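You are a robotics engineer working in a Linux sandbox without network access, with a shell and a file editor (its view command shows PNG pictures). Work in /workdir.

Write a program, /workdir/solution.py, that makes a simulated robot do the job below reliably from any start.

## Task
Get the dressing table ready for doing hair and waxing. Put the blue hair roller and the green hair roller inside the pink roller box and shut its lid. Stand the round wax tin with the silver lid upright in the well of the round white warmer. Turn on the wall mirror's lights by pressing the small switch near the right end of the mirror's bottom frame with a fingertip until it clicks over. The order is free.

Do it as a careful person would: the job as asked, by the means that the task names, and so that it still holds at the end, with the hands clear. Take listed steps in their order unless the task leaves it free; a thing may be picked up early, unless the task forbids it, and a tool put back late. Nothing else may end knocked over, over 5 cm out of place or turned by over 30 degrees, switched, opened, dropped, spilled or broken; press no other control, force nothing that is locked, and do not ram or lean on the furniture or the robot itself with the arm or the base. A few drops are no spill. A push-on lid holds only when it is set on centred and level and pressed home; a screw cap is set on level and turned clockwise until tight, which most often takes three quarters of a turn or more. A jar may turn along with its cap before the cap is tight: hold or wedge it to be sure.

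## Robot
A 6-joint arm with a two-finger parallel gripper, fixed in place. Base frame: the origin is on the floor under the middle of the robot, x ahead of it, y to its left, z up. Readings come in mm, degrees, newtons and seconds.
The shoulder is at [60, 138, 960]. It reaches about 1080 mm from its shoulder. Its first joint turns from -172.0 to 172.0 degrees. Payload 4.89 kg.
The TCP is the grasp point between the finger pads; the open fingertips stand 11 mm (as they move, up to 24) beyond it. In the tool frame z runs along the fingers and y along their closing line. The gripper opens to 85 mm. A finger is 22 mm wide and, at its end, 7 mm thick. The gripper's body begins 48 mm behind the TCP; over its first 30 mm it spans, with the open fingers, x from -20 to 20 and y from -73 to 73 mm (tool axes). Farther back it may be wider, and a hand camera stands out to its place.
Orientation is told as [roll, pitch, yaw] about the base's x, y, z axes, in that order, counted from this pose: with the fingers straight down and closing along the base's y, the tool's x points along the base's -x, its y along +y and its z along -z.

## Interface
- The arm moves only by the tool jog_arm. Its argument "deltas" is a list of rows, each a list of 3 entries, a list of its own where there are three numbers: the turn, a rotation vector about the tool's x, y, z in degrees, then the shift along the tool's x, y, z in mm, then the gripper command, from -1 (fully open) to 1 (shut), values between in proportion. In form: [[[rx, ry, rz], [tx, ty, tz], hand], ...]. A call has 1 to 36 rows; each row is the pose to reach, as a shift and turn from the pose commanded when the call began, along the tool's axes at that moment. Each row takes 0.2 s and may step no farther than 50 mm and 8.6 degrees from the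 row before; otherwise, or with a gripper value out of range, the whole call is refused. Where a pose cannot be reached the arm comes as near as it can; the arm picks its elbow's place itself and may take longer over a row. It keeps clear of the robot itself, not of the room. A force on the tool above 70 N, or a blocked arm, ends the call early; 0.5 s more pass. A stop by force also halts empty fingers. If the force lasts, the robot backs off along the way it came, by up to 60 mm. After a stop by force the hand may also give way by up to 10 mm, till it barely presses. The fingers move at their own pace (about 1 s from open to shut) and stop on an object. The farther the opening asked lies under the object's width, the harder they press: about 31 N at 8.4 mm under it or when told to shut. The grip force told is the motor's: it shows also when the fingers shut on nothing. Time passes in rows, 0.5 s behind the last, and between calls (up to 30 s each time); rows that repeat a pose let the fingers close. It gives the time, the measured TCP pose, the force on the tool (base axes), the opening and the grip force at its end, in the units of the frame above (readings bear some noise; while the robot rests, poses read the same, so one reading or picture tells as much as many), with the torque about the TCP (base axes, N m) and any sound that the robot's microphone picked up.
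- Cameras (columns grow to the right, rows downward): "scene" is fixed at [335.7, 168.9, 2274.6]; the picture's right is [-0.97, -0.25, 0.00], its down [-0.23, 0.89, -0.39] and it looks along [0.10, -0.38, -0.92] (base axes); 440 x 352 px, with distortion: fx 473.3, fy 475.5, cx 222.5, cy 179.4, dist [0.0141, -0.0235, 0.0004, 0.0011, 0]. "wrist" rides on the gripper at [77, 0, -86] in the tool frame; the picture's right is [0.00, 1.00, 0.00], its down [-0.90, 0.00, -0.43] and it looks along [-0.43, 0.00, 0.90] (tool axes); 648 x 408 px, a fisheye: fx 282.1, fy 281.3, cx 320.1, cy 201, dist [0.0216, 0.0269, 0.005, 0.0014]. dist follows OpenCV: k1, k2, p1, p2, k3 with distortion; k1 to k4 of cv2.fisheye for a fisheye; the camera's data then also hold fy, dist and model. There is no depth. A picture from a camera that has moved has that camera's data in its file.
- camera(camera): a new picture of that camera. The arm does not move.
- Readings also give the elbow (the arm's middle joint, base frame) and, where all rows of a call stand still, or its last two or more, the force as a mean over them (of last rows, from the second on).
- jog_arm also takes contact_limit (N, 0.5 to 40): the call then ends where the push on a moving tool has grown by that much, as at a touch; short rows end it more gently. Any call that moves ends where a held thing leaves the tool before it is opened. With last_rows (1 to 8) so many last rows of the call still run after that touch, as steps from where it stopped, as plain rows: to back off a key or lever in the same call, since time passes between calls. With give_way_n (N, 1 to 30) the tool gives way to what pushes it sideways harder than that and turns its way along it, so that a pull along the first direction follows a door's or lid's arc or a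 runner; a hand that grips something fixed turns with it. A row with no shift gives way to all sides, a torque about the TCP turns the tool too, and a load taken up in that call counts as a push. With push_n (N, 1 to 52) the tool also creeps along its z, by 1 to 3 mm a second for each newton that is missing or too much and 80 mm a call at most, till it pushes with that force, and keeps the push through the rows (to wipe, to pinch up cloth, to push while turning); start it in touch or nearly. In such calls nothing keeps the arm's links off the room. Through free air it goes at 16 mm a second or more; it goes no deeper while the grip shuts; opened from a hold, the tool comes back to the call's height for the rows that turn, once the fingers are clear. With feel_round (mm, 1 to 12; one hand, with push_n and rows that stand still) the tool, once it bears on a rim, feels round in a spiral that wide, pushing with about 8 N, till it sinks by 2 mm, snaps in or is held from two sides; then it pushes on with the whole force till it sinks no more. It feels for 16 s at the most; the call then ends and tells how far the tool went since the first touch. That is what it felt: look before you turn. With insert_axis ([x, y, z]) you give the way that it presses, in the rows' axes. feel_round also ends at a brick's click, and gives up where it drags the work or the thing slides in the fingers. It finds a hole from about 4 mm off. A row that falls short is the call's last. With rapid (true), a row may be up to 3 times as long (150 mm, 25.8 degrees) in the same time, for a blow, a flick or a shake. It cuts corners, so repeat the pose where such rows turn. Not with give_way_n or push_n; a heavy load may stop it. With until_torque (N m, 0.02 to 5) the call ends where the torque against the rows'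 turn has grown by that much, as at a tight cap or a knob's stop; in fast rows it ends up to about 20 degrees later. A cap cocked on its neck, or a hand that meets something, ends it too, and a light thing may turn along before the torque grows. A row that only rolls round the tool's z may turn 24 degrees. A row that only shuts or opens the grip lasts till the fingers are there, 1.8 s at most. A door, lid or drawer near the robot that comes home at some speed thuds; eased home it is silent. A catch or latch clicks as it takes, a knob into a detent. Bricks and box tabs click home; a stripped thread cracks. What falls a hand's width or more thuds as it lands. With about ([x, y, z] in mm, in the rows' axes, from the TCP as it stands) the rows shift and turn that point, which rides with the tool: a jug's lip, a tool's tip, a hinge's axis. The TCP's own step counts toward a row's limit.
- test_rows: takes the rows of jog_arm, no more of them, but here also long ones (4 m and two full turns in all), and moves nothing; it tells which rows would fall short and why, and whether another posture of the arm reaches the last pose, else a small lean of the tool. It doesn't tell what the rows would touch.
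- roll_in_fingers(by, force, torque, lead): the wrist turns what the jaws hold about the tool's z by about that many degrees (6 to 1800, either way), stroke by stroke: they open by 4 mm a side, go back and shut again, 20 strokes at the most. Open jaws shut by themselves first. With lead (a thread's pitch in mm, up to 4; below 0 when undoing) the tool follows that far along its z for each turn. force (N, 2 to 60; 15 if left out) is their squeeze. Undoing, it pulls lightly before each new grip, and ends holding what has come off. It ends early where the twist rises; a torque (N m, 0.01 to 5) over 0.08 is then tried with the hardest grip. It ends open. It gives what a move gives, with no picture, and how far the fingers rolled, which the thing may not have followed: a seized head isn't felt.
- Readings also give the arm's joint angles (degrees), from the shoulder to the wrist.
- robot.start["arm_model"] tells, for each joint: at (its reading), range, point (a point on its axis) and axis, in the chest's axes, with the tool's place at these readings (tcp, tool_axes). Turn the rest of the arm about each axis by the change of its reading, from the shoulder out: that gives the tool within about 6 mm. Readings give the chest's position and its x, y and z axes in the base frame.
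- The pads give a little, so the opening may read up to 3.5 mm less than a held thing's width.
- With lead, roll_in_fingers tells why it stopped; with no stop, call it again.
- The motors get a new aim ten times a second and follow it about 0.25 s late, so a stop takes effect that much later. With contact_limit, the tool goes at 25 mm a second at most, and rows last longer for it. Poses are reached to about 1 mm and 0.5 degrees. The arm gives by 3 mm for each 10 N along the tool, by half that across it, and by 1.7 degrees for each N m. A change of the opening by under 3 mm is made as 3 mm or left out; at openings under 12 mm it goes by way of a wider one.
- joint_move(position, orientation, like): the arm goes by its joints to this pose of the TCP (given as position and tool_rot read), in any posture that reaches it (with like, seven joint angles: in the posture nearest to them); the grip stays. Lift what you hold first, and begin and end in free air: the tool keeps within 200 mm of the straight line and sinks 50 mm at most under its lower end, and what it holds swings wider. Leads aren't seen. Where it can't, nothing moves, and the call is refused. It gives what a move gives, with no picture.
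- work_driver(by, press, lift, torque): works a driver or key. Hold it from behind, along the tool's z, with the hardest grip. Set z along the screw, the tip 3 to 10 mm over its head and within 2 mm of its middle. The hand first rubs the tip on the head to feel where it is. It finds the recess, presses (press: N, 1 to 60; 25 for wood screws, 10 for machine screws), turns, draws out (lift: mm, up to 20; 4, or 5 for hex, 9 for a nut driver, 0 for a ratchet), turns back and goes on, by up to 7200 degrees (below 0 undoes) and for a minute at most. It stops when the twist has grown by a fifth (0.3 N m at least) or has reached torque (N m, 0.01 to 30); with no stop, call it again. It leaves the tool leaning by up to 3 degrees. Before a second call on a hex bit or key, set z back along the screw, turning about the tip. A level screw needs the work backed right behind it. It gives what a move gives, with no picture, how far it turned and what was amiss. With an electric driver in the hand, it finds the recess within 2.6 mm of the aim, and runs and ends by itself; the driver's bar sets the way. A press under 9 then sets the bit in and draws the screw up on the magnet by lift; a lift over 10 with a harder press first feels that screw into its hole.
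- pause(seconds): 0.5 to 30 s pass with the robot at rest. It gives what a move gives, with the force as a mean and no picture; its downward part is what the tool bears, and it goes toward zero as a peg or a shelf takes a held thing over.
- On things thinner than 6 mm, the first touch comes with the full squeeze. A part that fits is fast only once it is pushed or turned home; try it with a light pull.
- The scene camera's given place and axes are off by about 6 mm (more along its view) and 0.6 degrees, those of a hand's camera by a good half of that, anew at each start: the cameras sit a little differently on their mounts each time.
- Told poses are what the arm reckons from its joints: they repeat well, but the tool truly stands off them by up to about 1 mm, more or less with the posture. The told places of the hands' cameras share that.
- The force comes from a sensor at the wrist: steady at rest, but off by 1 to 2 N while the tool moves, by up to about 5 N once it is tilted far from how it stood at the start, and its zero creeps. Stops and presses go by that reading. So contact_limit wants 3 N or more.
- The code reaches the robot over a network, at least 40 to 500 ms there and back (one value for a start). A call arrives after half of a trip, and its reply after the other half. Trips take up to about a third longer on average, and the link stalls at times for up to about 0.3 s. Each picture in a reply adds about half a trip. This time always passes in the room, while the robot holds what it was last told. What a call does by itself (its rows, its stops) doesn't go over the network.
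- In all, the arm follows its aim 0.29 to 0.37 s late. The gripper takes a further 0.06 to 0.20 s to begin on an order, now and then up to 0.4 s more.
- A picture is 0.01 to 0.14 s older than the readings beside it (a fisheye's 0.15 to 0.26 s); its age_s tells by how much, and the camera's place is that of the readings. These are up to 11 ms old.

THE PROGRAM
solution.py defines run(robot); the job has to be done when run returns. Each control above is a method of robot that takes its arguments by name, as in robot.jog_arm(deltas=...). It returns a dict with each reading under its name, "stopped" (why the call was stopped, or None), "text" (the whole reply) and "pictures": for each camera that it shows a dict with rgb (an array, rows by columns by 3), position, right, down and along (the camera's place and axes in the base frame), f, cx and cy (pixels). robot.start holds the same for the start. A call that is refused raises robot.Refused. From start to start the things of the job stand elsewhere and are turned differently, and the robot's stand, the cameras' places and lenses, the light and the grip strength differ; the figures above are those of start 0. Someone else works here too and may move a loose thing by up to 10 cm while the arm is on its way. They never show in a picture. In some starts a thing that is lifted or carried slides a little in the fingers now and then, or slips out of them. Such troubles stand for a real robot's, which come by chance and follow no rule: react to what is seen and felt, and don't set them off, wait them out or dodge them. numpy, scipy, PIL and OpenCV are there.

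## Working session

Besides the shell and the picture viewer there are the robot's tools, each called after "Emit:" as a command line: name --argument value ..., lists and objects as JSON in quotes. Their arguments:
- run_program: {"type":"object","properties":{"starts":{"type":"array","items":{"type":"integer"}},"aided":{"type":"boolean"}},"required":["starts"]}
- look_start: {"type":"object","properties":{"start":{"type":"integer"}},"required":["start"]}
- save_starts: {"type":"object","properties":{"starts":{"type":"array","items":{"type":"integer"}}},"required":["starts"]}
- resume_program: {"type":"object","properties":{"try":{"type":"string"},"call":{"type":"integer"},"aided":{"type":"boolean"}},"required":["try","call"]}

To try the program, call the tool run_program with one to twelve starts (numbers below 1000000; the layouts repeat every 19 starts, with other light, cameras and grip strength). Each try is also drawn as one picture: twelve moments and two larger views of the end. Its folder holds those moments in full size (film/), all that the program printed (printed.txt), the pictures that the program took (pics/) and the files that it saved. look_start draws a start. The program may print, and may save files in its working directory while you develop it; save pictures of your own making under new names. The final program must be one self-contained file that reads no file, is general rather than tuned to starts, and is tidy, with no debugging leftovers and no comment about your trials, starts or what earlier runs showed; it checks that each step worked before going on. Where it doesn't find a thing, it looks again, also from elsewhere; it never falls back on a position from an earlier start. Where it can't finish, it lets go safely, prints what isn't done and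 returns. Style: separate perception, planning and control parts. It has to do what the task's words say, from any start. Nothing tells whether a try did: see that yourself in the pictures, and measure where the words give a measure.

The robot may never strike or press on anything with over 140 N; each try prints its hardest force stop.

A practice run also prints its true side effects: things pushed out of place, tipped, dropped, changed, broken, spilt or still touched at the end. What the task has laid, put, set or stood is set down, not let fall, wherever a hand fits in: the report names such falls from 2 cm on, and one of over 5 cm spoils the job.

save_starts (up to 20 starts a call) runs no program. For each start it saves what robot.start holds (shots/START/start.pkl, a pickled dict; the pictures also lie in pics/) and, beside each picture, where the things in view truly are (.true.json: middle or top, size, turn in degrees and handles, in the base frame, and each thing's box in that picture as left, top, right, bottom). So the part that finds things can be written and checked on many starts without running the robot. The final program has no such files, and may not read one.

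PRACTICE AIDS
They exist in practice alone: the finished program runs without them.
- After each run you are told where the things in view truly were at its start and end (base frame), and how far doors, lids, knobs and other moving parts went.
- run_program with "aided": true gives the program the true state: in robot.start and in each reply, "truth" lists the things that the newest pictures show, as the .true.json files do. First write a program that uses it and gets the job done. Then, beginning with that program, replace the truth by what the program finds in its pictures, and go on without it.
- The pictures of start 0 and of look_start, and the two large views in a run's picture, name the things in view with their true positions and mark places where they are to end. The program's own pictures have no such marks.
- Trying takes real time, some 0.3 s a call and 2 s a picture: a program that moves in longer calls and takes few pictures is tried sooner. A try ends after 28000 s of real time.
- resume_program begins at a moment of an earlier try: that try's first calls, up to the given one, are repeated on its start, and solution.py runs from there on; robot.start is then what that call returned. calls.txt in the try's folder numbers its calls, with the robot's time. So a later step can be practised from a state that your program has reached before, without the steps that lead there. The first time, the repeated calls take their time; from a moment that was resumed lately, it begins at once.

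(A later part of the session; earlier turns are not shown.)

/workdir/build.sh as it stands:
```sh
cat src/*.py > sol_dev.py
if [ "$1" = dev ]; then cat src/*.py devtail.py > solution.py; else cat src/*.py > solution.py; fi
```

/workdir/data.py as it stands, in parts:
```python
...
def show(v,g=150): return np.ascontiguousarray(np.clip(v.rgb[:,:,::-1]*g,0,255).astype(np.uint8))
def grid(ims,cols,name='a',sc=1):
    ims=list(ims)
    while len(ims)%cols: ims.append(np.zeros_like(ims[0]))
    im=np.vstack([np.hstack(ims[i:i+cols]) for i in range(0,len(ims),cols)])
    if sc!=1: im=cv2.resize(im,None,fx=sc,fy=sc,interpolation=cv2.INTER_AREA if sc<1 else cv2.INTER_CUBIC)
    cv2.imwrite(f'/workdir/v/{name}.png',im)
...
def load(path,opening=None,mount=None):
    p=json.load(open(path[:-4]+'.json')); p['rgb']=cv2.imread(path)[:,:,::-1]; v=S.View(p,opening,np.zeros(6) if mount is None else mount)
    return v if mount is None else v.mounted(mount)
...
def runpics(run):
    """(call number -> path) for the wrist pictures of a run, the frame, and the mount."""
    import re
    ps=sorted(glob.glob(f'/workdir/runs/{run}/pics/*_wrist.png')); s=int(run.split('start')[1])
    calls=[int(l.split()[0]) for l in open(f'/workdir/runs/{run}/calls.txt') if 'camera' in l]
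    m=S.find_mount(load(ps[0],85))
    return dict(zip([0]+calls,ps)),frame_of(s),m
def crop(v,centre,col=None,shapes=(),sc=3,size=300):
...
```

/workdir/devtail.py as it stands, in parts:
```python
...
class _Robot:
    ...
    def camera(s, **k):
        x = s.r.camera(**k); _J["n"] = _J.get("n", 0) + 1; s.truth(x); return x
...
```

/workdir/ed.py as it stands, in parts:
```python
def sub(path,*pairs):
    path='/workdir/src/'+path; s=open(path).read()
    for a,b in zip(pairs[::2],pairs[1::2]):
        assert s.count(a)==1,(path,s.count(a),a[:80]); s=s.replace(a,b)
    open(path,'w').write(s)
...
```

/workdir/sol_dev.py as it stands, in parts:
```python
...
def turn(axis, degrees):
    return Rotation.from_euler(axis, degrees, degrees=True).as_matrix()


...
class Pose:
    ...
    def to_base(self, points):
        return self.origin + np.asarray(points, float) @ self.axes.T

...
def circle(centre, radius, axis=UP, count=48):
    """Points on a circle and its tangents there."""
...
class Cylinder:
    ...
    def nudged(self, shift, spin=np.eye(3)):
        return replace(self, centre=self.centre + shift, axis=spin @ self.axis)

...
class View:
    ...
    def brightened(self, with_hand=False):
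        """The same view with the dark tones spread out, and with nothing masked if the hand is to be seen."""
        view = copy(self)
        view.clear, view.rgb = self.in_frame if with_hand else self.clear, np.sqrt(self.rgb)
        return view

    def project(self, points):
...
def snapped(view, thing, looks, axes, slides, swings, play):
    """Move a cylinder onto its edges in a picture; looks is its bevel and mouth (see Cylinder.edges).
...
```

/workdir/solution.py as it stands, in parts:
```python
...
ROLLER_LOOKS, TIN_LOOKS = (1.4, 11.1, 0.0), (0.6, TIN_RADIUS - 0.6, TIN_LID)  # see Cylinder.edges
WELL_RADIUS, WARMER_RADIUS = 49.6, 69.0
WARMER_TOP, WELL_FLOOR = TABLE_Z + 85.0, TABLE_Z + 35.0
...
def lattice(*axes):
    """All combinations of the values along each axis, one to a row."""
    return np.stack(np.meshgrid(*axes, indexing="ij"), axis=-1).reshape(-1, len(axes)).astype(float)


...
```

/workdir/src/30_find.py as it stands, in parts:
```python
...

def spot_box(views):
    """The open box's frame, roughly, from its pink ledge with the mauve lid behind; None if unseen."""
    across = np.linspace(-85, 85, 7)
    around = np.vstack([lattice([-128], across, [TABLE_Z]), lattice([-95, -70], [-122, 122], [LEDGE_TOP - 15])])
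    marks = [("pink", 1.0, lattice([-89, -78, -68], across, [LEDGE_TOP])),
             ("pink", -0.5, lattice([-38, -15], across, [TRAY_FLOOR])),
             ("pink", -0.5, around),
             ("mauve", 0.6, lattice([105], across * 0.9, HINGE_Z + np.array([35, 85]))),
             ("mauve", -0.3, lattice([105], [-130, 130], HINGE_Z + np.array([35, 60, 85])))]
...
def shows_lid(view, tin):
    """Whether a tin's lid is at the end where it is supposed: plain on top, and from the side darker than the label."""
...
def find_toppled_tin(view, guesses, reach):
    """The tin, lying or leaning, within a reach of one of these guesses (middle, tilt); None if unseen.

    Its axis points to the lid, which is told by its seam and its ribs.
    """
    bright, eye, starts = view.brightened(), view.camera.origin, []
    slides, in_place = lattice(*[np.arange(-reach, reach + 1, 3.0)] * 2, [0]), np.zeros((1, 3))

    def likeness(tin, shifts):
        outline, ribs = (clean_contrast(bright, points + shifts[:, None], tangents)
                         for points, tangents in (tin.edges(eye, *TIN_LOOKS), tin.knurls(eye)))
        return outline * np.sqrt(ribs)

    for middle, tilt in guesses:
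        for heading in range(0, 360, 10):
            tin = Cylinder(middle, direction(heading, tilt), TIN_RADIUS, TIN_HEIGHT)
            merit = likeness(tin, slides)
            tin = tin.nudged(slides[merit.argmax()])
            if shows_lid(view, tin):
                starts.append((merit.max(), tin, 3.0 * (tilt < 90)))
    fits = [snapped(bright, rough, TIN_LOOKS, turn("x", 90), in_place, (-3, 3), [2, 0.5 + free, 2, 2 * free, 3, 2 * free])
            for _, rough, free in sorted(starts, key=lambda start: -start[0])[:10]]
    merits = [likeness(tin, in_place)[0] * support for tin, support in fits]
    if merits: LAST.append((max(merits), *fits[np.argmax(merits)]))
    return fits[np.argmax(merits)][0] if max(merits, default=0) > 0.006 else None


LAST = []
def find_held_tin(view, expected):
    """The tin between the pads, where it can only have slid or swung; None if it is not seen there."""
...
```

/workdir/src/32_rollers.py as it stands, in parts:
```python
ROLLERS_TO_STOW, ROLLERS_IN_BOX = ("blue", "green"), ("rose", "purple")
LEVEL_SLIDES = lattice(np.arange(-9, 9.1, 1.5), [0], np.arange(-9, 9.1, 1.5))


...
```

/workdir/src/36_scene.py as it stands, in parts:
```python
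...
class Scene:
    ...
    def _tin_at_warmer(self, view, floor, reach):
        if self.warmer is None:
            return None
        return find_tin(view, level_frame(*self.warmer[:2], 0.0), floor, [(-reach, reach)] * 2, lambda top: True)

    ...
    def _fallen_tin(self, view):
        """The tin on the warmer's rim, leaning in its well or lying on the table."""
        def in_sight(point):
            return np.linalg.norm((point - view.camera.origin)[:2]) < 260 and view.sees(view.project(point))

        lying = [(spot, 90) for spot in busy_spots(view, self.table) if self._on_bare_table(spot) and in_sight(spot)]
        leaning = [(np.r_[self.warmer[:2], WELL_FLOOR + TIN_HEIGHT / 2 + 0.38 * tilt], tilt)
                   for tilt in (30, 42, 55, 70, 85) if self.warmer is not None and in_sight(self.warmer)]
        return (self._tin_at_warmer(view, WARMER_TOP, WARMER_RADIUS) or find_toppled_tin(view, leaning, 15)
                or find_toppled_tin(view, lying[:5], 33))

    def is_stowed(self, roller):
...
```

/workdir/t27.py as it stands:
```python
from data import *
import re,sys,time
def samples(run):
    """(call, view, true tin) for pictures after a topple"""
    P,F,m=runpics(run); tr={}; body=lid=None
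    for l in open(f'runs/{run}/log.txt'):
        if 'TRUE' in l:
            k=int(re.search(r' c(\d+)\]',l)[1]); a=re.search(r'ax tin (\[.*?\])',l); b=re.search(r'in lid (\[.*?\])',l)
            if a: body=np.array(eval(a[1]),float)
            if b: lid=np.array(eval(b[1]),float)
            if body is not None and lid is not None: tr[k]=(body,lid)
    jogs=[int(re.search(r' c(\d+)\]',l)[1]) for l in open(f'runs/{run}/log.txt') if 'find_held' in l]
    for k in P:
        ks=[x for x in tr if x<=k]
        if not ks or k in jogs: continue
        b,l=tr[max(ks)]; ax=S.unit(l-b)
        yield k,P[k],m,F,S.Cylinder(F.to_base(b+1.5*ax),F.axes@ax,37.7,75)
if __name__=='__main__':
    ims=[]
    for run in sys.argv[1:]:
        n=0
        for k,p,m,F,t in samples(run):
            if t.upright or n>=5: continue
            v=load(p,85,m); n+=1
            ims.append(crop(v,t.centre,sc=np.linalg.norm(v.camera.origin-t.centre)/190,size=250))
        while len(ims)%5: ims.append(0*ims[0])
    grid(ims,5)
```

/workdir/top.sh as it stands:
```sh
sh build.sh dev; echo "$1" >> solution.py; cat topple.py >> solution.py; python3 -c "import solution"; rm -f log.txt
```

```bash
cd /workdir; awk '/TOPPLED/{n++} n>=4' runs/018_start1/log.txt | grep -v "find blue\|find green\|find rose\|find purple" | head -50 | cut -c1-170; echo; awk '/TOPPLED/{n++} n==1' runs/018_start1/log.txt | head -50 | cut -c1-170
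```

```text
[339.7 c153]    TOPPLED table
[343.2 c155]    TRUE ax tin [-260, -73, 817] t89; in lid [-286, -92, 818] t89
[343.2 c155] fit_warmer -> [11.4, -214.3, 865.0] 
[345.4 c157] find tin -> [-262.0, -75.7, 818.0] tilt 90 (6.4s)
[345.4 c157] plan_grasp tin -> [-279.4, -89.1, 818.4] y38 p-48 w75 o85 
[354.7 c159] find tin -> None (7.1s)
[364.6 c161] find tin -> [-261.5, -76.1, 818.1] tilt 90 (6.0s)
[364.6 c161] plan_grasp tin -> [-279.1, -89.2, 818.5] y36 p-48 w75 o85 
[373.4 c163] find tin -> None (5.9s)
[382.1 c165] find tin -> [-261.9, -76.6, 818.1] tilt 90 (6.4s)
[382.1 c165] plan_grasp tin -> [-279.2, -90.1, 818.5] y38 p-48 w75 o85 
[391.3 c167] find tin -> None (6.0s)
[400.1 c169] find tin -> [-261.8, -76.1, 818.0] tilt 90 (5.7s)
[400.1 c169] plan_grasp tin -> [-278.8, -90.0, 818.4] y39 p-48 w75 o85 
[408.7 c171] find tin -> None (6.9s)
[418.4 c173] find tin -> [-261.2, -75.8, 818.0] tilt 90 (5.6s)
[418.4 c173] plan_grasp tin -> [-278.5, -89.5, 818.4] y38 p-48 w75 o85 
[426.9 c175] find tin -> None (7.4s)
[437.2 c177] find tin -> [-261.9, -76.5, 818.0] tilt 90 (6.5s)
[445.4 c179] fit_warmer -> [11.0, -214.3, 865.0] 
[447.6 c181] find tin -> [-262.2, -75.7, 818.2] tilt 90 (5.8s)
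[447.6 c181] plan_grasp tin -> [-279.6, -89.2, 818.6] y38 p-48 w75 o85 
[456.3 c183] find tin -> None (6.6s)
[465.7 c185] find tin -> [-261.9, -76.4, 818.2] tilt 90 (5.4s)
[465.7 c185] plan_grasp tin -> [-279.5, -89.6, 818.6] y37 p-48 w75 o85 
[473.9 c187] find tin -> None (7.5s)
[484.2 c189] find tin -> [-262.1, -76.0, 818.1] tilt 90 (7.2s)
[484.2 c189] plan_grasp tin -> [-279.8, -89.1, 818.5] y37 p-48 w75 o85 
[494.2 c191] find tin -> None (6.8s)
[503.8 c193] find tin -> [-262.0, -75.3, 817.9] tilt 90 (6.7s)
[503.8 c193] plan_grasp tin -> [-279.7, -88.2, 818.3] y36 p-48 w75 o85 
[513.4 c195] find tin -> None (6.7s)
[522.8 c197] find tin -> [-261.2, -75.4, 817.8] tilt 90 (7.7s)
[522.8 c197] plan_grasp tin -> [-279.2, -88.0, 818.2] y35 p-48 w75 o85 
[533.4 c199] find tin -> None (6.3s)
[542.5 c201] find tin -> [-261.8, -76.3, 818.2] tilt 90 (7.1s)
[551.5 c203] fit_warmer -> [11.1, -213.9, 865.0] 
[553.6 c205] find tin -> [-261.4, -75.9, 818.1] tilt 90 (7.5s)
[553.6 c205] plan_grasp tin -> [-279.0, -89.1, 818.5] y37 p-48 w75 o85 
[564.0 c207] find tin -> None (8.0s)
[574.8 c209] find tin -> [-262.2, -76.0, 818.1] tilt 90 (6.2s)
[574.8 c209] plan_grasp tin -> [-279.8, -89.2, 818.5] y37 p-48 w75 o85 
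[583.8 c211] find tin -> None (9.4s)
[596.1 c213] find tin -> [-261.6, -76.5, 817.9] tilt 90 (7.7s)
[596.1 c213] plan_grasp tin -> [-278.5, -90.5, 818.4] y40 p-48 w75 o85 
[606.7 c215] find tin -> None (8.2s)
[617.8 c217] find tin -> [-261.9, -75.5, 817.9] tilt 90 (8.9s)
[617.8 c217] plan_grasp tin -> [-279.6, -88.4, 818.4] y36 p-48 w75 o85 
[629.5 c219] find tin -> None (9.1s)
[641.4 c221] find tin -> [-261.4, -76.5, 817.9] tilt 90 (7.3s)

[113.8 c55]    TOPPLED table
[117.1 c57]    TRUE ax tin [-265, -147, 817] t89; in lid [-295, -159, 818] t89
[117.1 c57] fit_warmer -> [12.1, -212.3, 865.0] 
[119.2 c59] find tin -> [-267.8, -151.5, 817.7] tilt 90 (5.2s)
[119.2 c59] plan_grasp tin -> [-288.2, -159.7, 818.1] y22 p-48 w75 o85 
[127.0 c61] find tin -> None (4.7s)
[134.3 c63] find tin -> [-267.2, -151.8, 817.6] tilt 90 (5.3s)
[134.3 c63] plan_grasp tin -> [-287.7, -159.8, 818.0] y21 p-48 w75 o85 
[142.2 c65] find tin -> None (6.1s)
[151.0 c67] find tin -> [-273.1, -153.9, 817.5] tilt 90 (5.4s)
[151.0 c67] plan_grasp tin -> [-252.7, -145.7, 817.9] y22 p48 w75 o85 
[159.0 c69] find tin -> [-267.4, -149.7, 817.3] tilt 90 (6.8s)
[159.0 c69] plan_grasp tin -> [-287.9, -157.7, 817.8] y21 p-48 w75 o85 
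[167.7 c71] find tin -> [-267.4, -150.5, 817.4] tilt 90 (7.9s)
[167.7 c71] plan_grasp tin -> [-287.8, -158.7, 817.8] y22 p-48 w75 o85 
[183.9 c74]    jog [-288.4, -158.3, 818.1] w 75.1 27.8 F [-1.3, 0.7, 0.5]  
[185.5 c75]    jog [-287.5, -158.7, 823.1] w 75.1 27.7 F [0.1, 0.1, -3.3]  
[185.5 c75] plan_seating -> [12.8, -212.8, 874.9] y-74 p42 
[191.9 c76]    jog [12.7, -213.1, 940.2] w 75.1 27.6 F [-0.4, -0.6, -3.1]  
[191.9 c77]    TRUE ax tin [13, -212, 914] t2; in lid [13, -213, 947] t2
[191.9 c77] find_held_tin -> [12.3, -211.5, 917.1] tilt 5 (0.8s)
[191.9 c77] plan_seating -> [11.8, -211.8, 875.7] y-74 p36 
[194.5 c78]    jog [12.4, -211.7, 939.8] w 75.1 27.6 F [-0.4, -0.3, -3.3]  
[198.6 c79]    jog [10.8, -211.9, 879.1] w 75.1 27.7 F [-0.6, -0.7, -2.9] touch 
[198.6 c79] land -> 3.40 
[206.2 c83]    TRUE ax tin [11, -211, 851] t0; in lid [11, -211, 883] t0
[206.2 c83] find tin -> [11.1, -212.6, 850.9] tilt 0 
[209.0 c85] fit_warmer -> [11.5, -212.1, 865.0] 
[211.2 c87] find tin -> [6.1, -211.9, 855.5] tilt 0 
[211.2 c87] plan_grasp tin -> [6.1, -211.9, 877.6] y1 p0 w75 o85 
[214.2 c89] find tin -> [11.3, -212.8, 850.9] tilt 0 
[214.2 c89] plan_grasp tin -> [11.3, -212.8, 880.1] y1 p0 w75 o85 
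[220.8 c92]    jog [11.2, -212.9, 879.9] w 76.2 29.6 F [0.9, -0.3, 0.5]  
[222.4 c93]    jog [11.4, -212.7, 885.0] w 76.2 29.7 F [0.3, -0.5, -2.1]  
[227.1 c94]    jog [6.8, -195.8, 961.4] w 76.2 29.2 F [1.6, -0.2, -2.7]  
[230.4 c95]    jog [7.4, -196.0, 908.0] w 76.2 29.3 F [1.2, -0.4, -1.7] touch 
[230.4 c95] land -> 12.80 
```

View /workdir/runs/018_start1/film.png

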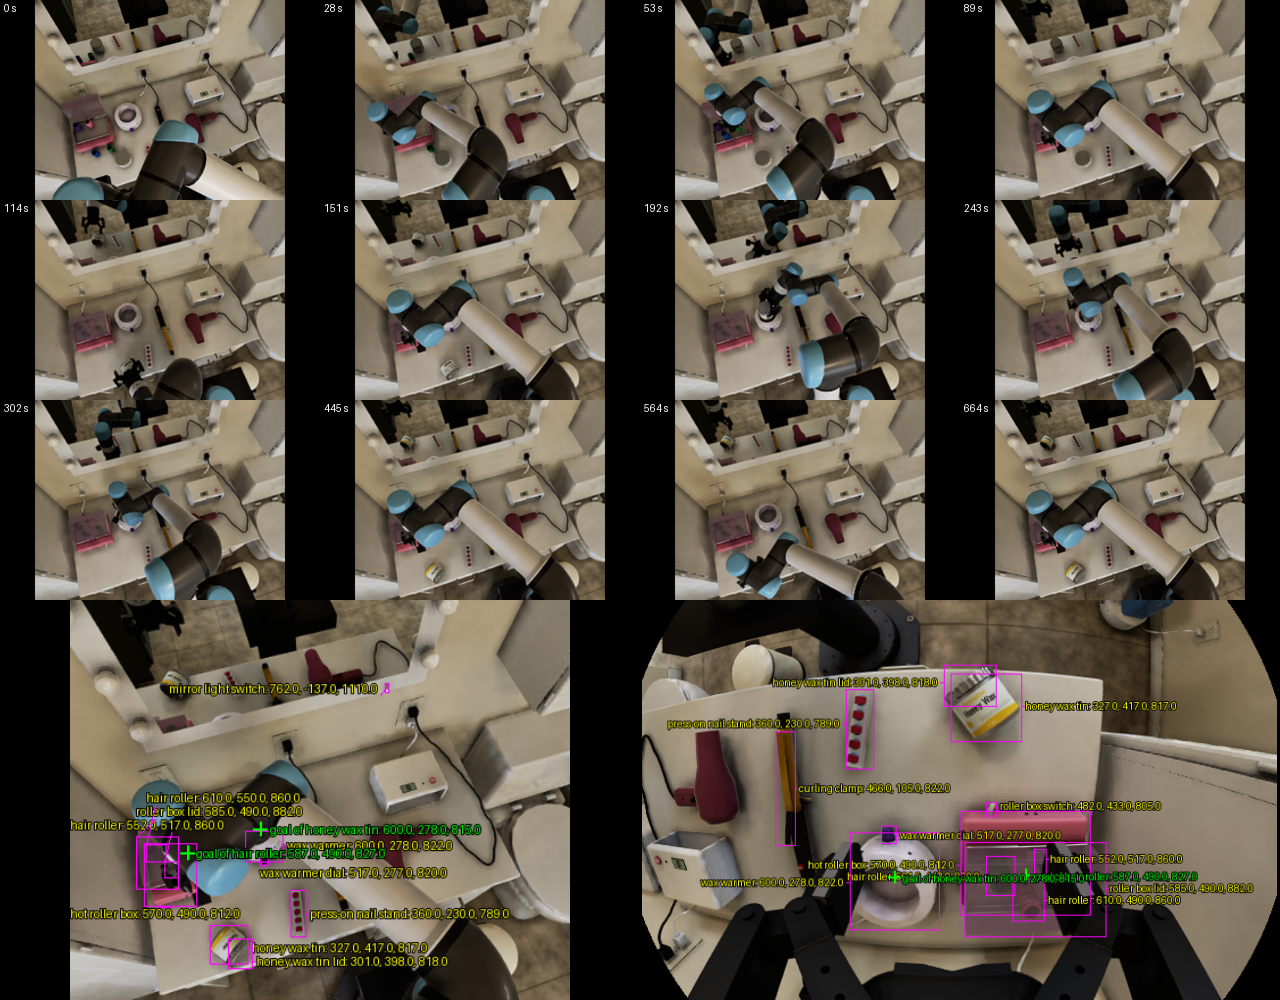

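```bash
cd /workdir; export OMP_NUM_THREADS=1; cat data.py | sed -n 1,200p | grep -n "def " ; cat > t29.py <<'E'
from t27 import *
ims=[]
for run in sys.argv[1:]:
    seen=[]
    for k,p,m,F,t in samples(run):
        if t.upright: continue
        v=load(p,85,m); d=np.linalg.norm(v.camera.origin-t.centre)
        key=np.r_[v.camera.origin,t.centre]
        if d>260 or any(np.abs(key-x).max()<8 for x in seen): continue
        seen.append(key)
        out=[]
        rng=np.random.default_rng(k)
        for i in range(3):
            e=t.nudged(np.r_[rng.normal(0,3,2),0],S.turn("z",rng.normal(0,3)))
            r,s=S.snapped(v.brightened(),e,S.TIN_LOOKS,S.turn("x",90),S.LEVEL_SLIDES,(-6,-3,0,3,6),[2,.5+3*(abs(t.axis[2])>.1),2,2,3,2])
            out.append(f"{np.linalg.norm(r.centre-t.centre):.0f}mm/{np.degrees(np.arccos(min(1,r.axis@t.axis))):.0f}deg s{s:.2f}")
        print(run,k,round(d),round(np.degrees(np.arccos(t.axis[2]))),out)
        ims.append(crop(v,t.centre,sc=d/190,size=250))
while len(ims)%5: ims.append(0*ims[0])
grid(ims,5)
E
python3 t29.py 018_start1 018_start2 018_start7 017_start1 017_start2 017_start7; ls -t v | head -2
```

```text
4:def tool(x): return S.Pose(np.array(x['position'],float),Rot.from_euler('xyz',x['tool_rot'],degrees=True).as_matrix()@S.FINGERS_DOWN)
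5:def sets():
10:def starts(ids=None):
17:def show(v,g=150): return np.ascontiguousarray(np.clip(v.rgb[:,:,::-1]*g,0,255).astype(np.uint8))
18:def grid(ims,cols,name='a',sc=1):
24:def ortho(v,F,z,ur,vr,res=1.,img=None):
28:def load(path,opening=None,mount=None):
31:def frame_of(s):
35:def runpics(run):
42:def crop(v,centre,col=None,shapes=(),sc=3,size=300):
018_start1 61 227 88 ['2mm/1deg s0.76', '3mm/2deg s0.70', '2mm/1deg s0.78']
018_start1 69 212 88 ['2mm/1deg s0.81', '2mm/1deg s0.85', '2mm/1deg s0.82']
018_start1 159 227 88 ['2mm/3deg s0.74', '2mm/3deg s0.75', '2mm/0deg s0.73']
018_start2 61 207 88 ['1mm/3deg s0.77', '1mm/1deg s0.80', '1mm/1deg s0.77']
018_start2 159 205 88 ['0mm/3deg s0.78', '2mm/0deg s0.83', '0mm/3deg s0.80']
018_start2 193 206 88 ['2mm/1deg s0.83', '2mm/1deg s0.85', '2mm/1deg s0.85']
018_start7 61 213 90 ['1mm/2deg s0.91', '1mm/1deg s0.91', '1mm/2deg s0.92']
018_start7 174 212 88 ['2mm/2deg s0.89', '2mm/2deg s0.89', '1mm/2deg s0.81']
017_start1 61 227 88 ['1mm/1deg s0.67', '1mm/1deg s0.70', '1mm/1deg s0.69']
017_start1 65 212 88 ['2mm/2deg s0.84', '2mm/1deg s0.82', '2mm/2deg s0.83']
017_start7 65 228 88 ['3mm/0deg s0.87', '3mm/1deg s0.90', '3mm/1deg s0.87']
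a.png
R.npy
```

```bash
cd /workdir; export OMP_NUM_THREADS=1; cat > e3.py <<'E'
from ed import *
sub('src/30_find.py', "    if merits: LAST.append((max(merits), *fits[np.argmax(merits)]))\n", "",
 'LAST = []\ndef find_held_tin', '''def follow_toppled_tin(view, expected):
    """A toppled tin from close up, near where it was seen from farther off; None if it is not there."""
    tin, support = snapped(view.brightened(), expected, TIN_LOOKS, turn("x", 90), LEVEL_SLIDES, (-6, -3, 0, 3, 6),
                           [2, 1, 2, 2, 3, 2])
    return tin if support > 0.62 and shows_lid(view, tin) else None


def find_held_tin''',
'''def spot_box(views):''','''LEVEL_SLIDES = lattice(np.arange(-9, 9.1, 1.5), [0], np.arange(-9, 9.1, 1.5))  # see snapped


def spot_box(views):''')
sub('src/32_rollers.py', "LEVEL_SLIDES = lattice(np.arange(-9, 9.1, 1.5), [0], np.arange(-9, 9.1, 1.5))\n", "")
sub('src/36_scene.py', '''        return (self._tin_at_warmer(view, WARMER_TOP, WARMER_RADIUS) or find_toppled_tin(view, leaning, 15)
                or find_toppled_tin(view, lying[:5], 33))
''','''        known = self.things.get("tin")
        return (self._tin_at_warmer(view, WARMER_TOP, WARMER_RADIUS) or find_toppled_tin(view, leaning, 15)
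                or find_toppled_tin(view, lying[:5], 33)
                or (None if known is None or known.upright else follow_toppled_tin(view, known)))
''')
E
cat ed.py; python3 e3.py; sh top.sh 'SEED=0; WHERE=["table","well","rim","table","table"]'; grep -n LAST solution.py; awk '/TOPPLED/{n++} n>=5' runs/018_start2/log.txt | head -30 | cut -c1-150
```

```text
def sub(path,*pairs):
    path='/workdir/src/'+path; s=open(path).read()
    for a,b in zip(pairs[::2],pairs[1::2]):
        assert s.count(a)==1,(path,s.count(a),a[:80]); s=s.replace(a,b)
    open(path,'w').write(s)
def between(path,a,b,new):
    path='/workdir/src/'+path; s=open(path).read(); i=s.index(a); j=s.index(b,i) if b else len(s)
    open(path,'w').write(s[:i]+new+s[j:])
724:    if merits: LAST.append((max(merits), *fits[np.argmax(merits)]))
728:LAST = []
[418.2 c187]    TOPPLED table
[422.7 c189]    TRUE ax tin [-187, -122, 817] t89; in lid [-165, -146, 818] t89
[422.7 c189] fit_warmer -> [14.2, -210.7, 865.0] 
[425.0 c191] find tin -> [-187.0, -125.0, 817.8] tilt 90 (5.2s)
[425.0 c191] plan_grasp tin -> [-171.8, -141.0, 818.2] y-91 p48 w75 o85 
[433.3 c193] find tin -> None (7.0s)
[443.4 c195] find tin -> None (6.0s)
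[451.8 c197] find tin -> [-186.4, -125.4, 818.0] tilt 90 (9.6s)
[451.8 c197] plan_grasp tin -> [-171.6, -141.6, 818.4] y-93 p48 w75 o85 
[464.5 c199] find tin -> [-187.0, -122.2, 817.7] tilt 90 (6.3s)
[464.5 c199] plan_grasp tin -> [-170.6, -136.8, 818.1] y-87 p48 w75 o85 
[479.9 c202]    jog [-170.6, -137.3, 818.8] w 76.8 31.7 F [1.1, -4.4, 1.6]  
[481.6 c203]    jog [-171.0, -137.1, 823.8] w 75.7 29.2 F [1.4, -4.2, 0.1]  
[483.9 c204]    jog [-169.8, -137.3, 819.0] w 75.1 28.5 F [1.8, -3.7, 0.8] touch 
[483.9 c204] land -> 0.91 
[491.7 c208]    TRUE ax tin [-187, -122, 817] t89; in lid [-163, -144, 818] t89
[491.7 c208] fit_warmer -> [14.2, -210.6, 865.0] 
[493.9 c210] find tin -> [-185.6, -123.1, 817.7] tilt 90 (7.0s)
[493.9 c210] plan_grasp tin -> [-169.0, -137.5, 818.2] y-86 p48 w75 o85 
[504.1 c212] find tin -> [-183.9, -121.7, 816.9] tilt 90 (7.1s)
[504.1 c212] plan_grasp tin -> [-168.2, -137.0, 817.3] y-89 p48 w75 o85 
[519.6 c215]    jog [-168.3, -137.5, 817.8] w 75.1 29.1 F [0.9, -4.5, 1.2]  
[521.2 c216]    jog [-168.4, -137.1, 822.4] w 75.1 30.0 F [1.7, -4.0, -2.2]  
[521.2 c216] plan_seating -> [13.4, -211.3, 874.8] y-32 p-42 
[527.0 c217]    jog [13.7, -212.6, 940.1] w 75.1 28.7 F [2.7, 0.6, -4.4]  
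[527.0 c218]    TRUE ax tin [14, -212, 916] t1; in lid [13, -213, 948] t1
[527.0 c218] find_held_tin -> [14.0, -213.5, 917.6] tilt 1 
[527.0 c218] plan_seating -> [13.9, -209.6, 875.2] y-17 p-41 
[529.4 c219]    jog [14.3, -209.7, 939.9] w 75.1 29.6 F [3.4, 0.1, -3.5]  
[534.0 c220]    jog [13.6, -209.7, 876.1] w 75.1 29.4 F [2.7, -0.3, -3.4] touch Traceback (most recent call last):
  File "/workdir/e3.py", line 2, in <module>
    sub('src/30_find.py', "    if merits: LAST.append((max(merits), *fits[np.argmax(merits)]))\n", "",
    ~~~^^^^^^^^^^^^^^^^^^^^^^^^^^^^^^^^^^^^^^^^^^^^^^^^^^^^^^^^^^^^^^^^^^^^^^^^^^^^^^^^^^^^^^^^^^^^^^^
     'LAST = []\ndef find_held_tin', '''def follow_toppled_tin(view, expected):
     ^^^^^^^^^^^^^^^^^^^^^^^^^^^^^^^^^^^^^^^^^^^^^^^^^^^^^^^^^^^^^^^^^^^^^^^^^^
    ...<9 lines>...
    
    
    def spot_box(views):''')
    ^^^^^^^^^^^^^^^^^^^^^^^^
  File "/workdir/ed.py", line 2, in sub
    path='/workdir/src/'+path; s=open(path).read()
                                 ~~~~^^^^^^
FileNotFoundError: [Errno 2] No such file or directory: '/workdir/src/src/30_find.py'
```

```bash
cd /workdir; export OMP_NUM_THREADS=1; sed -i "s#'src/#'#" e3.py; python3 e3.py; sh top.sh 'SEED=0; WHERE=["table","well","table","table"]'; grep -n LAST solution.py
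```

```text
(no output)
```

Emit:
run_program --starts '[1,5,10]' --aided true

```text
start 1: the program ran to its end; ended at 316 s after 143 calls; force stops 0; side effects: none; picture: runs/019_start1/film.png
truly, at the start (base frame, mm): hair roller middle [453.0, 495.0, 811.0], turned -142.0 degrees; roller box top [587.0, 490.0, 827.0], turned -90.0 degrees; hair roller middle [454.0, 414.0, 811.0], turned -103.0 degrees; roller box lid middle [695.0, 490.0, 903.0], turned to 100.0 degrees (shut 0.0, open 100.0); honey wax tin middle [380.0, 360.0, 816.0], turned -90.0 degrees; wax warmer well top [600.0, 280.0, 815.0], turned -90.0 degrees; mirror light switch middle [762.0, -137.0, 1110.0], turned to -0.0 degrees (shut 0.0, open 40.0)
truly, at the end (base frame, mm): hair roller middle [555.0, 516.0, 860.0], turned -142.0 degrees; hair roller middle [562.0, 441.0, 860.0], turned -123.0 degrees; roller box lid middle [585.0, 490.0, 882.0], turned to -0.0 degrees (shut 0.0, open 100.0); honey wax tin middle [596.0, 282.0, 851.0], turned 30.0 degrees; mirror light switch middle [762.0, -137.0, 1110.0], turned to -0.0 degrees (shut 0.0, open 40.0); honey wax tin lid middle [596.0, 282.0, 883.0], turned 30.0 degrees; roller box switch middle [482.0, 433.0, 805.0], turned to 0.0 degrees (shut 0.0, open 40.0); wax warmer dial middle [517.0, 278.0, 820.0], turned to 0.0 degrees (shut 0.0, open 180.0); hair roller middle [610.0, 490.0, 860.0], turned -90.0 degrees; hair roller middle [610.0, 550.0, 860.0], turned -90.0 degrees; hot roller box middle [570.0, 490.0, 812.0], turned -90.0 degrees; press-on nail stand middle [360.0, 230.0, 789.0], turned -10.0 degrees; wax warmer middle [600.0, 279.0, 822.0], turned -89.0 degrees; curling clamp middle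 [466.0, 105.0, 822.0], turned to -0.0 degrees (shut 0.0, open 18.0); hot roller box cord middle [707.0, 507.0, 835.0]; curling iron middle [472.0, 105.0, 797.0], turned -90.0 degrees
truly, parts that move: roller box lid turns from 0 (shut) to 100 (open) degrees: 100 at the start, -0 to 100 on the way, -0 at the end; mirror light switch turns from 0 (shut) to 40 (open) degrees: -0 at the start, -0 to -0 on the way, -0 at the end; wax warmer dial turns from 0 (shut) to 180 (open) degrees: 0 at the start, 0 to 0 on the way, 0 at the end; curling clamp turns from 0 (shut) to 18 (open) degrees: -0 at the start, -0 to -0 on the way, -0 at the end; roller box switch turns from 0 (shut) to 40 (open) degrees: 0 at the start, 0 to 0 on the way, 0 at the end; wide dresser drawer slides from 0 (shut) to 336 (open) mm: 0 at the start, 0 to 0 on the way, 0 at the end; curling iron key slides from 0 (shut) to 3 (open) mm: -0 at the start, -0 to -0 on the way, -0 at the end
table ok
well ok
table ok
toppling: there is no clear way for the hand
All done.

start 5: the program ran to its end; ended at 337 s after 152 calls; force stops 0; side effects: none; picture: runs/019_start5/film.png
truly, at the start (base frame, mm): hair roller middle [367.0, 522.0, 811.0], turned -167.0 degrees; roller box top [587.0, 440.0, 827.0], turned -90.0 degrees; hair roller middle [329.0, 387.0, 811.0], turned -179.0 degrees; roller box lid middle [695.0, 440.0, 903.0], turned to 100.0 degrees (shut 0.0, open 100.0); honey wax tin middle [380.0, 310.0, 816.0], turned -90.0 degrees; wax warmer well top [600.0, 230.0, 815.0], turned -90.0 degrees; mirror light switch middle [762.0, -187.0, 1110.0], turned to -0.0 degrees (shut 0.0, open 40.0)
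truly, at the end (base frame, mm): hair roller middle [563.0, 472.0, 860.0], turned 140.0 degrees; roller box top [587.0, 440.0, 827.0], turned -90.0 degrees; hair roller middle [569.0, 400.0, 860.0], turned -153.0 degrees; roller box lid middle [585.0, 440.0, 882.0], turned to -0.0 degrees (shut 0.0, open 100.0); honey wax tin middle [347.0, 387.0, 816.0], turned 85.0 degrees; wax warmer well top [600.0, 230.0, 815.0], turned -90.0 degrees; mirror light switch middle [762.0, -187.0, 1110.0], turned to -0.0 degrees (shut 0.0, open 40.0); honey wax tin lid middle [347.0, 387.0, 848.0], turned 85.0 degrees; roller box switch middle [482.0, 383.0, 805.0], turned to 0.0 degrees (shut 0.0, open 40.0); wax warmer dial middle [517.0, 230.0, 820.0], turned to 0.0 degrees (shut 0.0, open 180.0); hair roller middle [610.0, 440.0, 860.0], turned -90.0 degrees; hot roller box middle [570.0, 440.0, 812.0], turned -90.0 degrees; press-on nail stand middle [360.0, 180.0, 789.0], turned -10.0 degrees; hair roller middle [610.0, 500.0, 860.0], turned -90.0 degrees; wax warmer middle [600.0, 230.0, 822.0], turned -90.0 degrees; curling clamp middle [466.0, 55.0, 822.0], turned to -0.0 degrees (shut 0.0, open 18.0)
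truly, parts that move: roller box lid turns from 0 (shut) to 100 (open) degrees: 100 at the start, -0 to 100 on the way, -0 at the end; mirror light switch turns from 0 (shut) to 40 (open) degrees: -0 at the start, -0 to -0 on the way, -0 at the end; roller box switch turns from 0 (shut) to 40 (open) degrees: 0 at the start, 0 to 0 on the way, 0 at the end; wax warmer dial turns from 0 (shut) to 180 (open) degrees: 0 at the start, 0 to 0 on the way, 0 at the end; curling clamp turns from 0 (shut) to 18 (open) degrees: -0 at the start, -0 to -0 on the way, -0 at the end; wide dresser drawer slides from 0 (shut) to 336 (open) mm: 0 at the start, 0 to 0 on the way, 0 at the end; lower right linen door turns from 0 (shut) to 100 (open) degrees: 0 at the start, 0 to 0 on the way, 0 at the end; curling iron key slides from 0 (shut) to 3 (open) mm: -0 at the start, -0 to -0 on the way, -0 at the end
table ok
well ok
recover table: stopped in row 4: the held thing left the tool; the commanded pose is now the measured one
recover table: stopped in row 5: the held thing left the tool; the commanded pose is now the measured one
recover table: stopped in row 8: the held thing left the tool; the commanded pose is now the measured one
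table FAILED
gave up

start 10: the program ran to its end; ended at 157 s after 73 calls; force stops 0; side effects: wax tin tipped; picture: runs/019_start10/film.png
truly, at the start (base frame, mm): hair roller middle [640.0, 84.0, 811.0], turned -40.0 degrees; roller box top [761.0, -139.0, 827.0], turned -135.0 degrees; hair roller middle [559.0, 31.0, 811.0], turned -167.0 degrees; roller box lid middle [838.0, -216.0, 903.0], turned to 100.0 degrees (shut 0.0, open 100.0); honey wax tin middle [523.0, -85.0, 816.0], turned -135.0 degrees; wax warmer well top [622.0, -297.0, 815.0], turned -135.0 degrees
truly, at the end (base frame, mm): hair roller middle [765.0, -101.0, 860.0], turned -81.0 degrees; roller box top [761.0, -139.0, 827.0], turned -135.0 degrees; hair roller middle [717.0, -156.0, 860.0], turned -169.0 degrees; roller box lid middle [760.0, -137.0, 882.0], turned to -0.0 degrees (shut 0.0, open 100.0); honey wax tin middle [560.0, -114.0, 817.0], turned -172.0 degrees; wax warmer well top [622.0, -297.0, 815.0], turned -135.0 degrees; hair roller middle [778.0, -155.0, 860.0], turned -135.0 degrees; honey wax tin lid middle [565.0, -146.0, 818.0], turned -172.0 degrees; wax warmer dial middle [564.0, -239.0, 820.0], turned to 0.0 degrees (shut 0.0, open 180.0); wax warmer middle [622.0, -297.0, 822.0], turned -135.0 degrees; roller box switch middle [647.0, -105.0, 805.0], turned to 0.0 degrees (shut 0.0, open 40.0); hair roller middle [820.0, -113.0, 860.0], turned -135.0 degrees; hot roller box middle [750.0, -127.0, 812.0], turned -135.0 degrees; hot roller box plug middle [898.0, -275.0, 897.0], turned -135.0 degrees; hot roller box cord middle [859.0, -212.0, 835.0]; press-on nail stand middle [417.0, -163.0, 789.0], turned -55.0 degrees
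truly, parts that move: roller box lid turns from 0 (shut) to 100 (open) degrees: 100 at the start, -0 to 100 on the way, -0 at the end; wax warmer dial turns from 0 (shut) to 180 (open) degrees: 0 at the start, 0 to 0 on the way, 0 at the end; curling clamp turns from 0 (shut) to 18 (open) degrees: -0 at the start, -0 to -0 on the way, -0 at the end; roller box switch turns from 0 (shut) to 40 (open) degrees: 0 at the start, 0 to 0 on the way, 0 at the end; wide dresser drawer slides from 0 (shut) to 336 (open) mm: 0 at the start, 0 to 0 on the way, 0 at the end; lower right linen door turns from 0 (shut) to 100 (open) degrees: 0 at the start, 0 to 0 on the way, 0 at the end
recover table: there is no room for the fingers
recover table: there is no room for the fingers
recover table: there is no room for the fingers
table FAILED
gave up
```

```bash
cd /workdir; awk '/TOPPLED/{n++} n>=3' runs/019_start5/log.txt | cut -c1-190 | head -70
```

```text
[243.4 c113]    TOPPLED table
[247.1 c115]    TRUE ax tin [-205, -69, 817] t89; in lid [-175, -80, 818] t89
[247.1 c115] fit_warmer -> [11.6, -209.4, 865.0] 
[249.0 c117] find tin -> [-206.3, -69.7, 817.9] tilt 90 (10.1s)
[249.0 c117] plan_grasp tin -> [-186.2, -78.2, 818.4] y-23 p40 w75 o85 
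[261.2 c119] find tin -> [-204.4, -69.0, 818.3] tilt 90 (7.3s)
[261.2 c119] plan_grasp tin -> [-183.9, -76.4, 818.9] y-20 p32 w75 o85 
[275.9 c122]    jog [-183.9, -76.3, 819.1] w 74.9 34.5 F [1.7, -0.9, 1.8]  
[277.4 c123]    jog [-184.5, -76.3, 824.6] w 74.9 34.2 F [1.4, -0.6, -2.0]  
[277.4 c123] plan_seating -> [16.9, -207.6, 880.0] y18 p-48 
[278.9 c124]    jog [-184.5, -76.5, 918.6] w 65.3 0.1 F [1.0, -0.6, 0.0] stopped in row 4: the held thing left the tool; the commanded pose is now the measured one 
[284.1 c128]    TRUE ax tin [-203, -70, 817] t89; in lid [-172, -80, 818] t89
[284.1 c128] fit_warmer -> [11.5, -210.0, 865.0] 
[285.9 c130] find tin -> [-202.8, -71.3, 818.0] tilt 90 (7.6s)
[285.9 c130] plan_grasp tin -> [-181.9, -77.6, 818.6] y-17 p32 w75 o85 
[295.7 c132] find tin -> [-201.9, -70.6, 817.8] tilt 90 (7.6s)
[295.7 c132] plan_grasp tin -> [-181.1, -77.4, 818.3] y-18 p32 w75 o85 
[310.6 c135]    jog [-181.1, -77.3, 818.7] w 75.2 35.2 F [1.5, -1.5, 1.6]  
[312.1 c136]    jog [-181.3, -77.4, 823.6] w 75.2 34.4 F [1.6, -0.4, -2.3]  
[312.1 c136] plan_seating -> [16.6, -208.3, 880.0] y18 p-48 
[313.7 c137]    jog [-181.3, -77.6, 944.0] w 65.3 0.1 F [1.1, -0.3, -0.2] stopped in row 5: the held thing left the tool; the commanded pose is now the measured one 
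[319.3 c141]    TRUE ax tin [-237, -54, 816] t0; in lid [-237, -54, 848] t0
[319.3 c141] fit_warmer -> [11.7, -209.8, 865.0] 
[321.1 c143] find tin -> [-237.1, -53.2, 816.5] tilt 0 (0.4s)
[321.1 c143] plan_grasp tin -> [-237.1, -53.2, 838.7] y3 p0 w75 o85 
[324.0 c145] find tin -> [-236.4, -53.1, 816.3] tilt 0 (0.5s)
[324.0 c145] plan_grasp tin -> [-236.4, -53.1, 838.4] y3 p0 w75 o85 
[330.3 c148]    jog [-235.5, -53.2, 838.1] w 74.9 36.9 F [0.3, -0.9, 1.5]  
[331.8 c149]    jog [-235.8, -53.4, 843.9] w 74.9 37.2 F [0.4, 0.0, -2.8]  
[331.8 c149] plan_seating -> [12.4, -209.2, 874.3] y48 p0 
[334.0 c150]    jog [-187.6, -84.5, 963.4] w 65.3 0.1 F [0.2, -0.1, 0.3] stopped in row 8: the held thing left the tool; the commanded pose is now the measured one 
```

```bash
cd /workdir; awk '/TOPPLED/{n++} n>=1' runs/019_start10/log.txt | cut -c1-170 | head -12; grep -h "left the tool" runs/0*/log.txt | wc -l; grep "left the tool" runs/0*/log.txt | cut -c1-150
```

```text
[108.9 c55]    TOPPLED table
[113.0 c57]    TRUE ax tin [-160, -124, 817] t89; in lid [-134, -144, 818] t89
[113.0 c57] fit_warmer -> [9.7, -207.5, 865.0] 
[114.8 c59] find tin -> None (6.6s)
[123.2 c61] find tin -> [-160.4, -123.3, 817.8] tilt 90 (7.3s)
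[132.3 c63] fit_warmer -> [9.6, -207.3, 865.0] 
[134.1 c65] find tin -> None (5.9s)
[141.9 c67] find tin -> [178.3, -17.0, 815.5] tilt 0 (0.8s)
[144.7 c69] fit_warmer -> [9.5, -207.5, 865.0] 
[146.5 c71] find tin -> None (8.9s)
[157.2 c73] find tin -> [-160.4, -123.1, 818.0] tilt 90 (10.2s)
8
runs/010_start4/log.txt:[313.4 c115]    jog [-70.1, -180.5, 939.5] w 65.2 0.0 F [-0.3, 0.0, 0.4] stopped in row 10: the held thing left the tool; the 
runs/010_start5/log.txt:[114.4 c49]    jog [-179.8, -140.0, 940.1] w 65.3 0.0 F [-0.4, 0.0, 0.4] stopped in row 6: the held thing left the tool; the c
runs/011_start17/log.txt:[202.2 c100]    jog [-130.9, -156.5, 938.6] w 65.3 0.1 F [-0.4, 0.2, 0.1] stopped in row 8: the held thing left the tool; the
runs/011_start17/log.txt:[221.9 c112]    jog [-162.9, -96.3, 939.3] w 65.3 0.0 F [0.1, 0.2, 0.3] stopped in row 6: the held thing left the tool; the c
runs/011_start17/log.txt:[241.1 c124]    jog [-145.2, -96.1, 939.8] w 65.3 0.1 F [-0.4, -0.5, 0.0] stopped in row 7: the held thing left the tool; the
runs/019_start5/log.txt:[278.9 c124]    jog [-184.5, -76.5, 918.6] w 65.3 0.1 F [1.0, -0.6, 0.0] stopped in row 4: the held thing left the tool; the c
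runs/019_start5/log.txt:[313.7 c137]    jog [-181.3, -77.6, 944.0] w 65.3 0.1 F [1.1, -0.3, -0.2] stopped in row 5: the held thing left the tool; the 
runs/019_start5/log.txt:[334.0 c150]    jog [-187.6, -84.5, 963.4] w 65.3 0.1 F [0.2, -0.1, 0.3] stopped in row 8: the held thing left the tool; the c
```

```bash
cd /workdir; export OMP_NUM_THREADS=1; sed -n 35,55p data.py; cat > t30.py <<'E'
from data import *
P,F,m=runpics('019_start10')
ims=[]
for k in (59,67):
    v=load(P[k],85,m); im=show(v)
    c=F.to_base([178.3,-17,853]); px=v.project(S.circle(c,37.7)[0])
    for x,y in px: cv2.circle(im,(int(x),int(y)),1,(0,0,255),-1)
    ims.append(im)
grid(ims,2)
E
python3 t30.py
```

```text
def runpics(run):
    """(call number -> path) for the wrist pictures of a run, the frame, and the mount."""
    import re
    ps=sorted(glob.glob(f'/workdir/runs/{run}/pics/*_wrist.png')); s=int(run.split('start')[1])
    calls=[int(l.split()[0]) for l in open(f'/workdir/runs/{run}/calls.txt') if 'camera' in l]
    m=S.find_mount(load(ps[0],85))
    return dict(zip([0]+calls,ps)),frame_of(s),m
def crop(v,centre,col=None,shapes=(),sc=3,size=300):
    p=v.project(centre); h=size/2; A=np.float32([[sc,0,h-sc*p[0]],[0,sc,h-sc*p[1]]])
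    im=cv2.warpAffine(np.clip(np.sqrt(v.rgb[:,:,::-1])*200,0,255).astype(np.uint8),A,(size,size),flags=cv2.INTER_CUBIC)
    for m,c in ((~v.clear,(255,128,0)),)+(((v.colour(col)>0.5,(0,255,255)),) if col else ()):
        cs,_=cv2.findContours(cv2.warpAffine(m.astype(np.uint8),A,(size,size),flags=cv2.INTER_NEAREST),cv2.RETR_LIST,cv2.CHAIN_APPROX_NONE); cv2.drawContours(im,cs,-1,c,1)
    for r in shapes:
        for q in v.project(r.rims()): cv2.circle(im,tuple(int(x) for x in (A@[*q,1]).round()),1,(0,0,255),-1)
    return im
```

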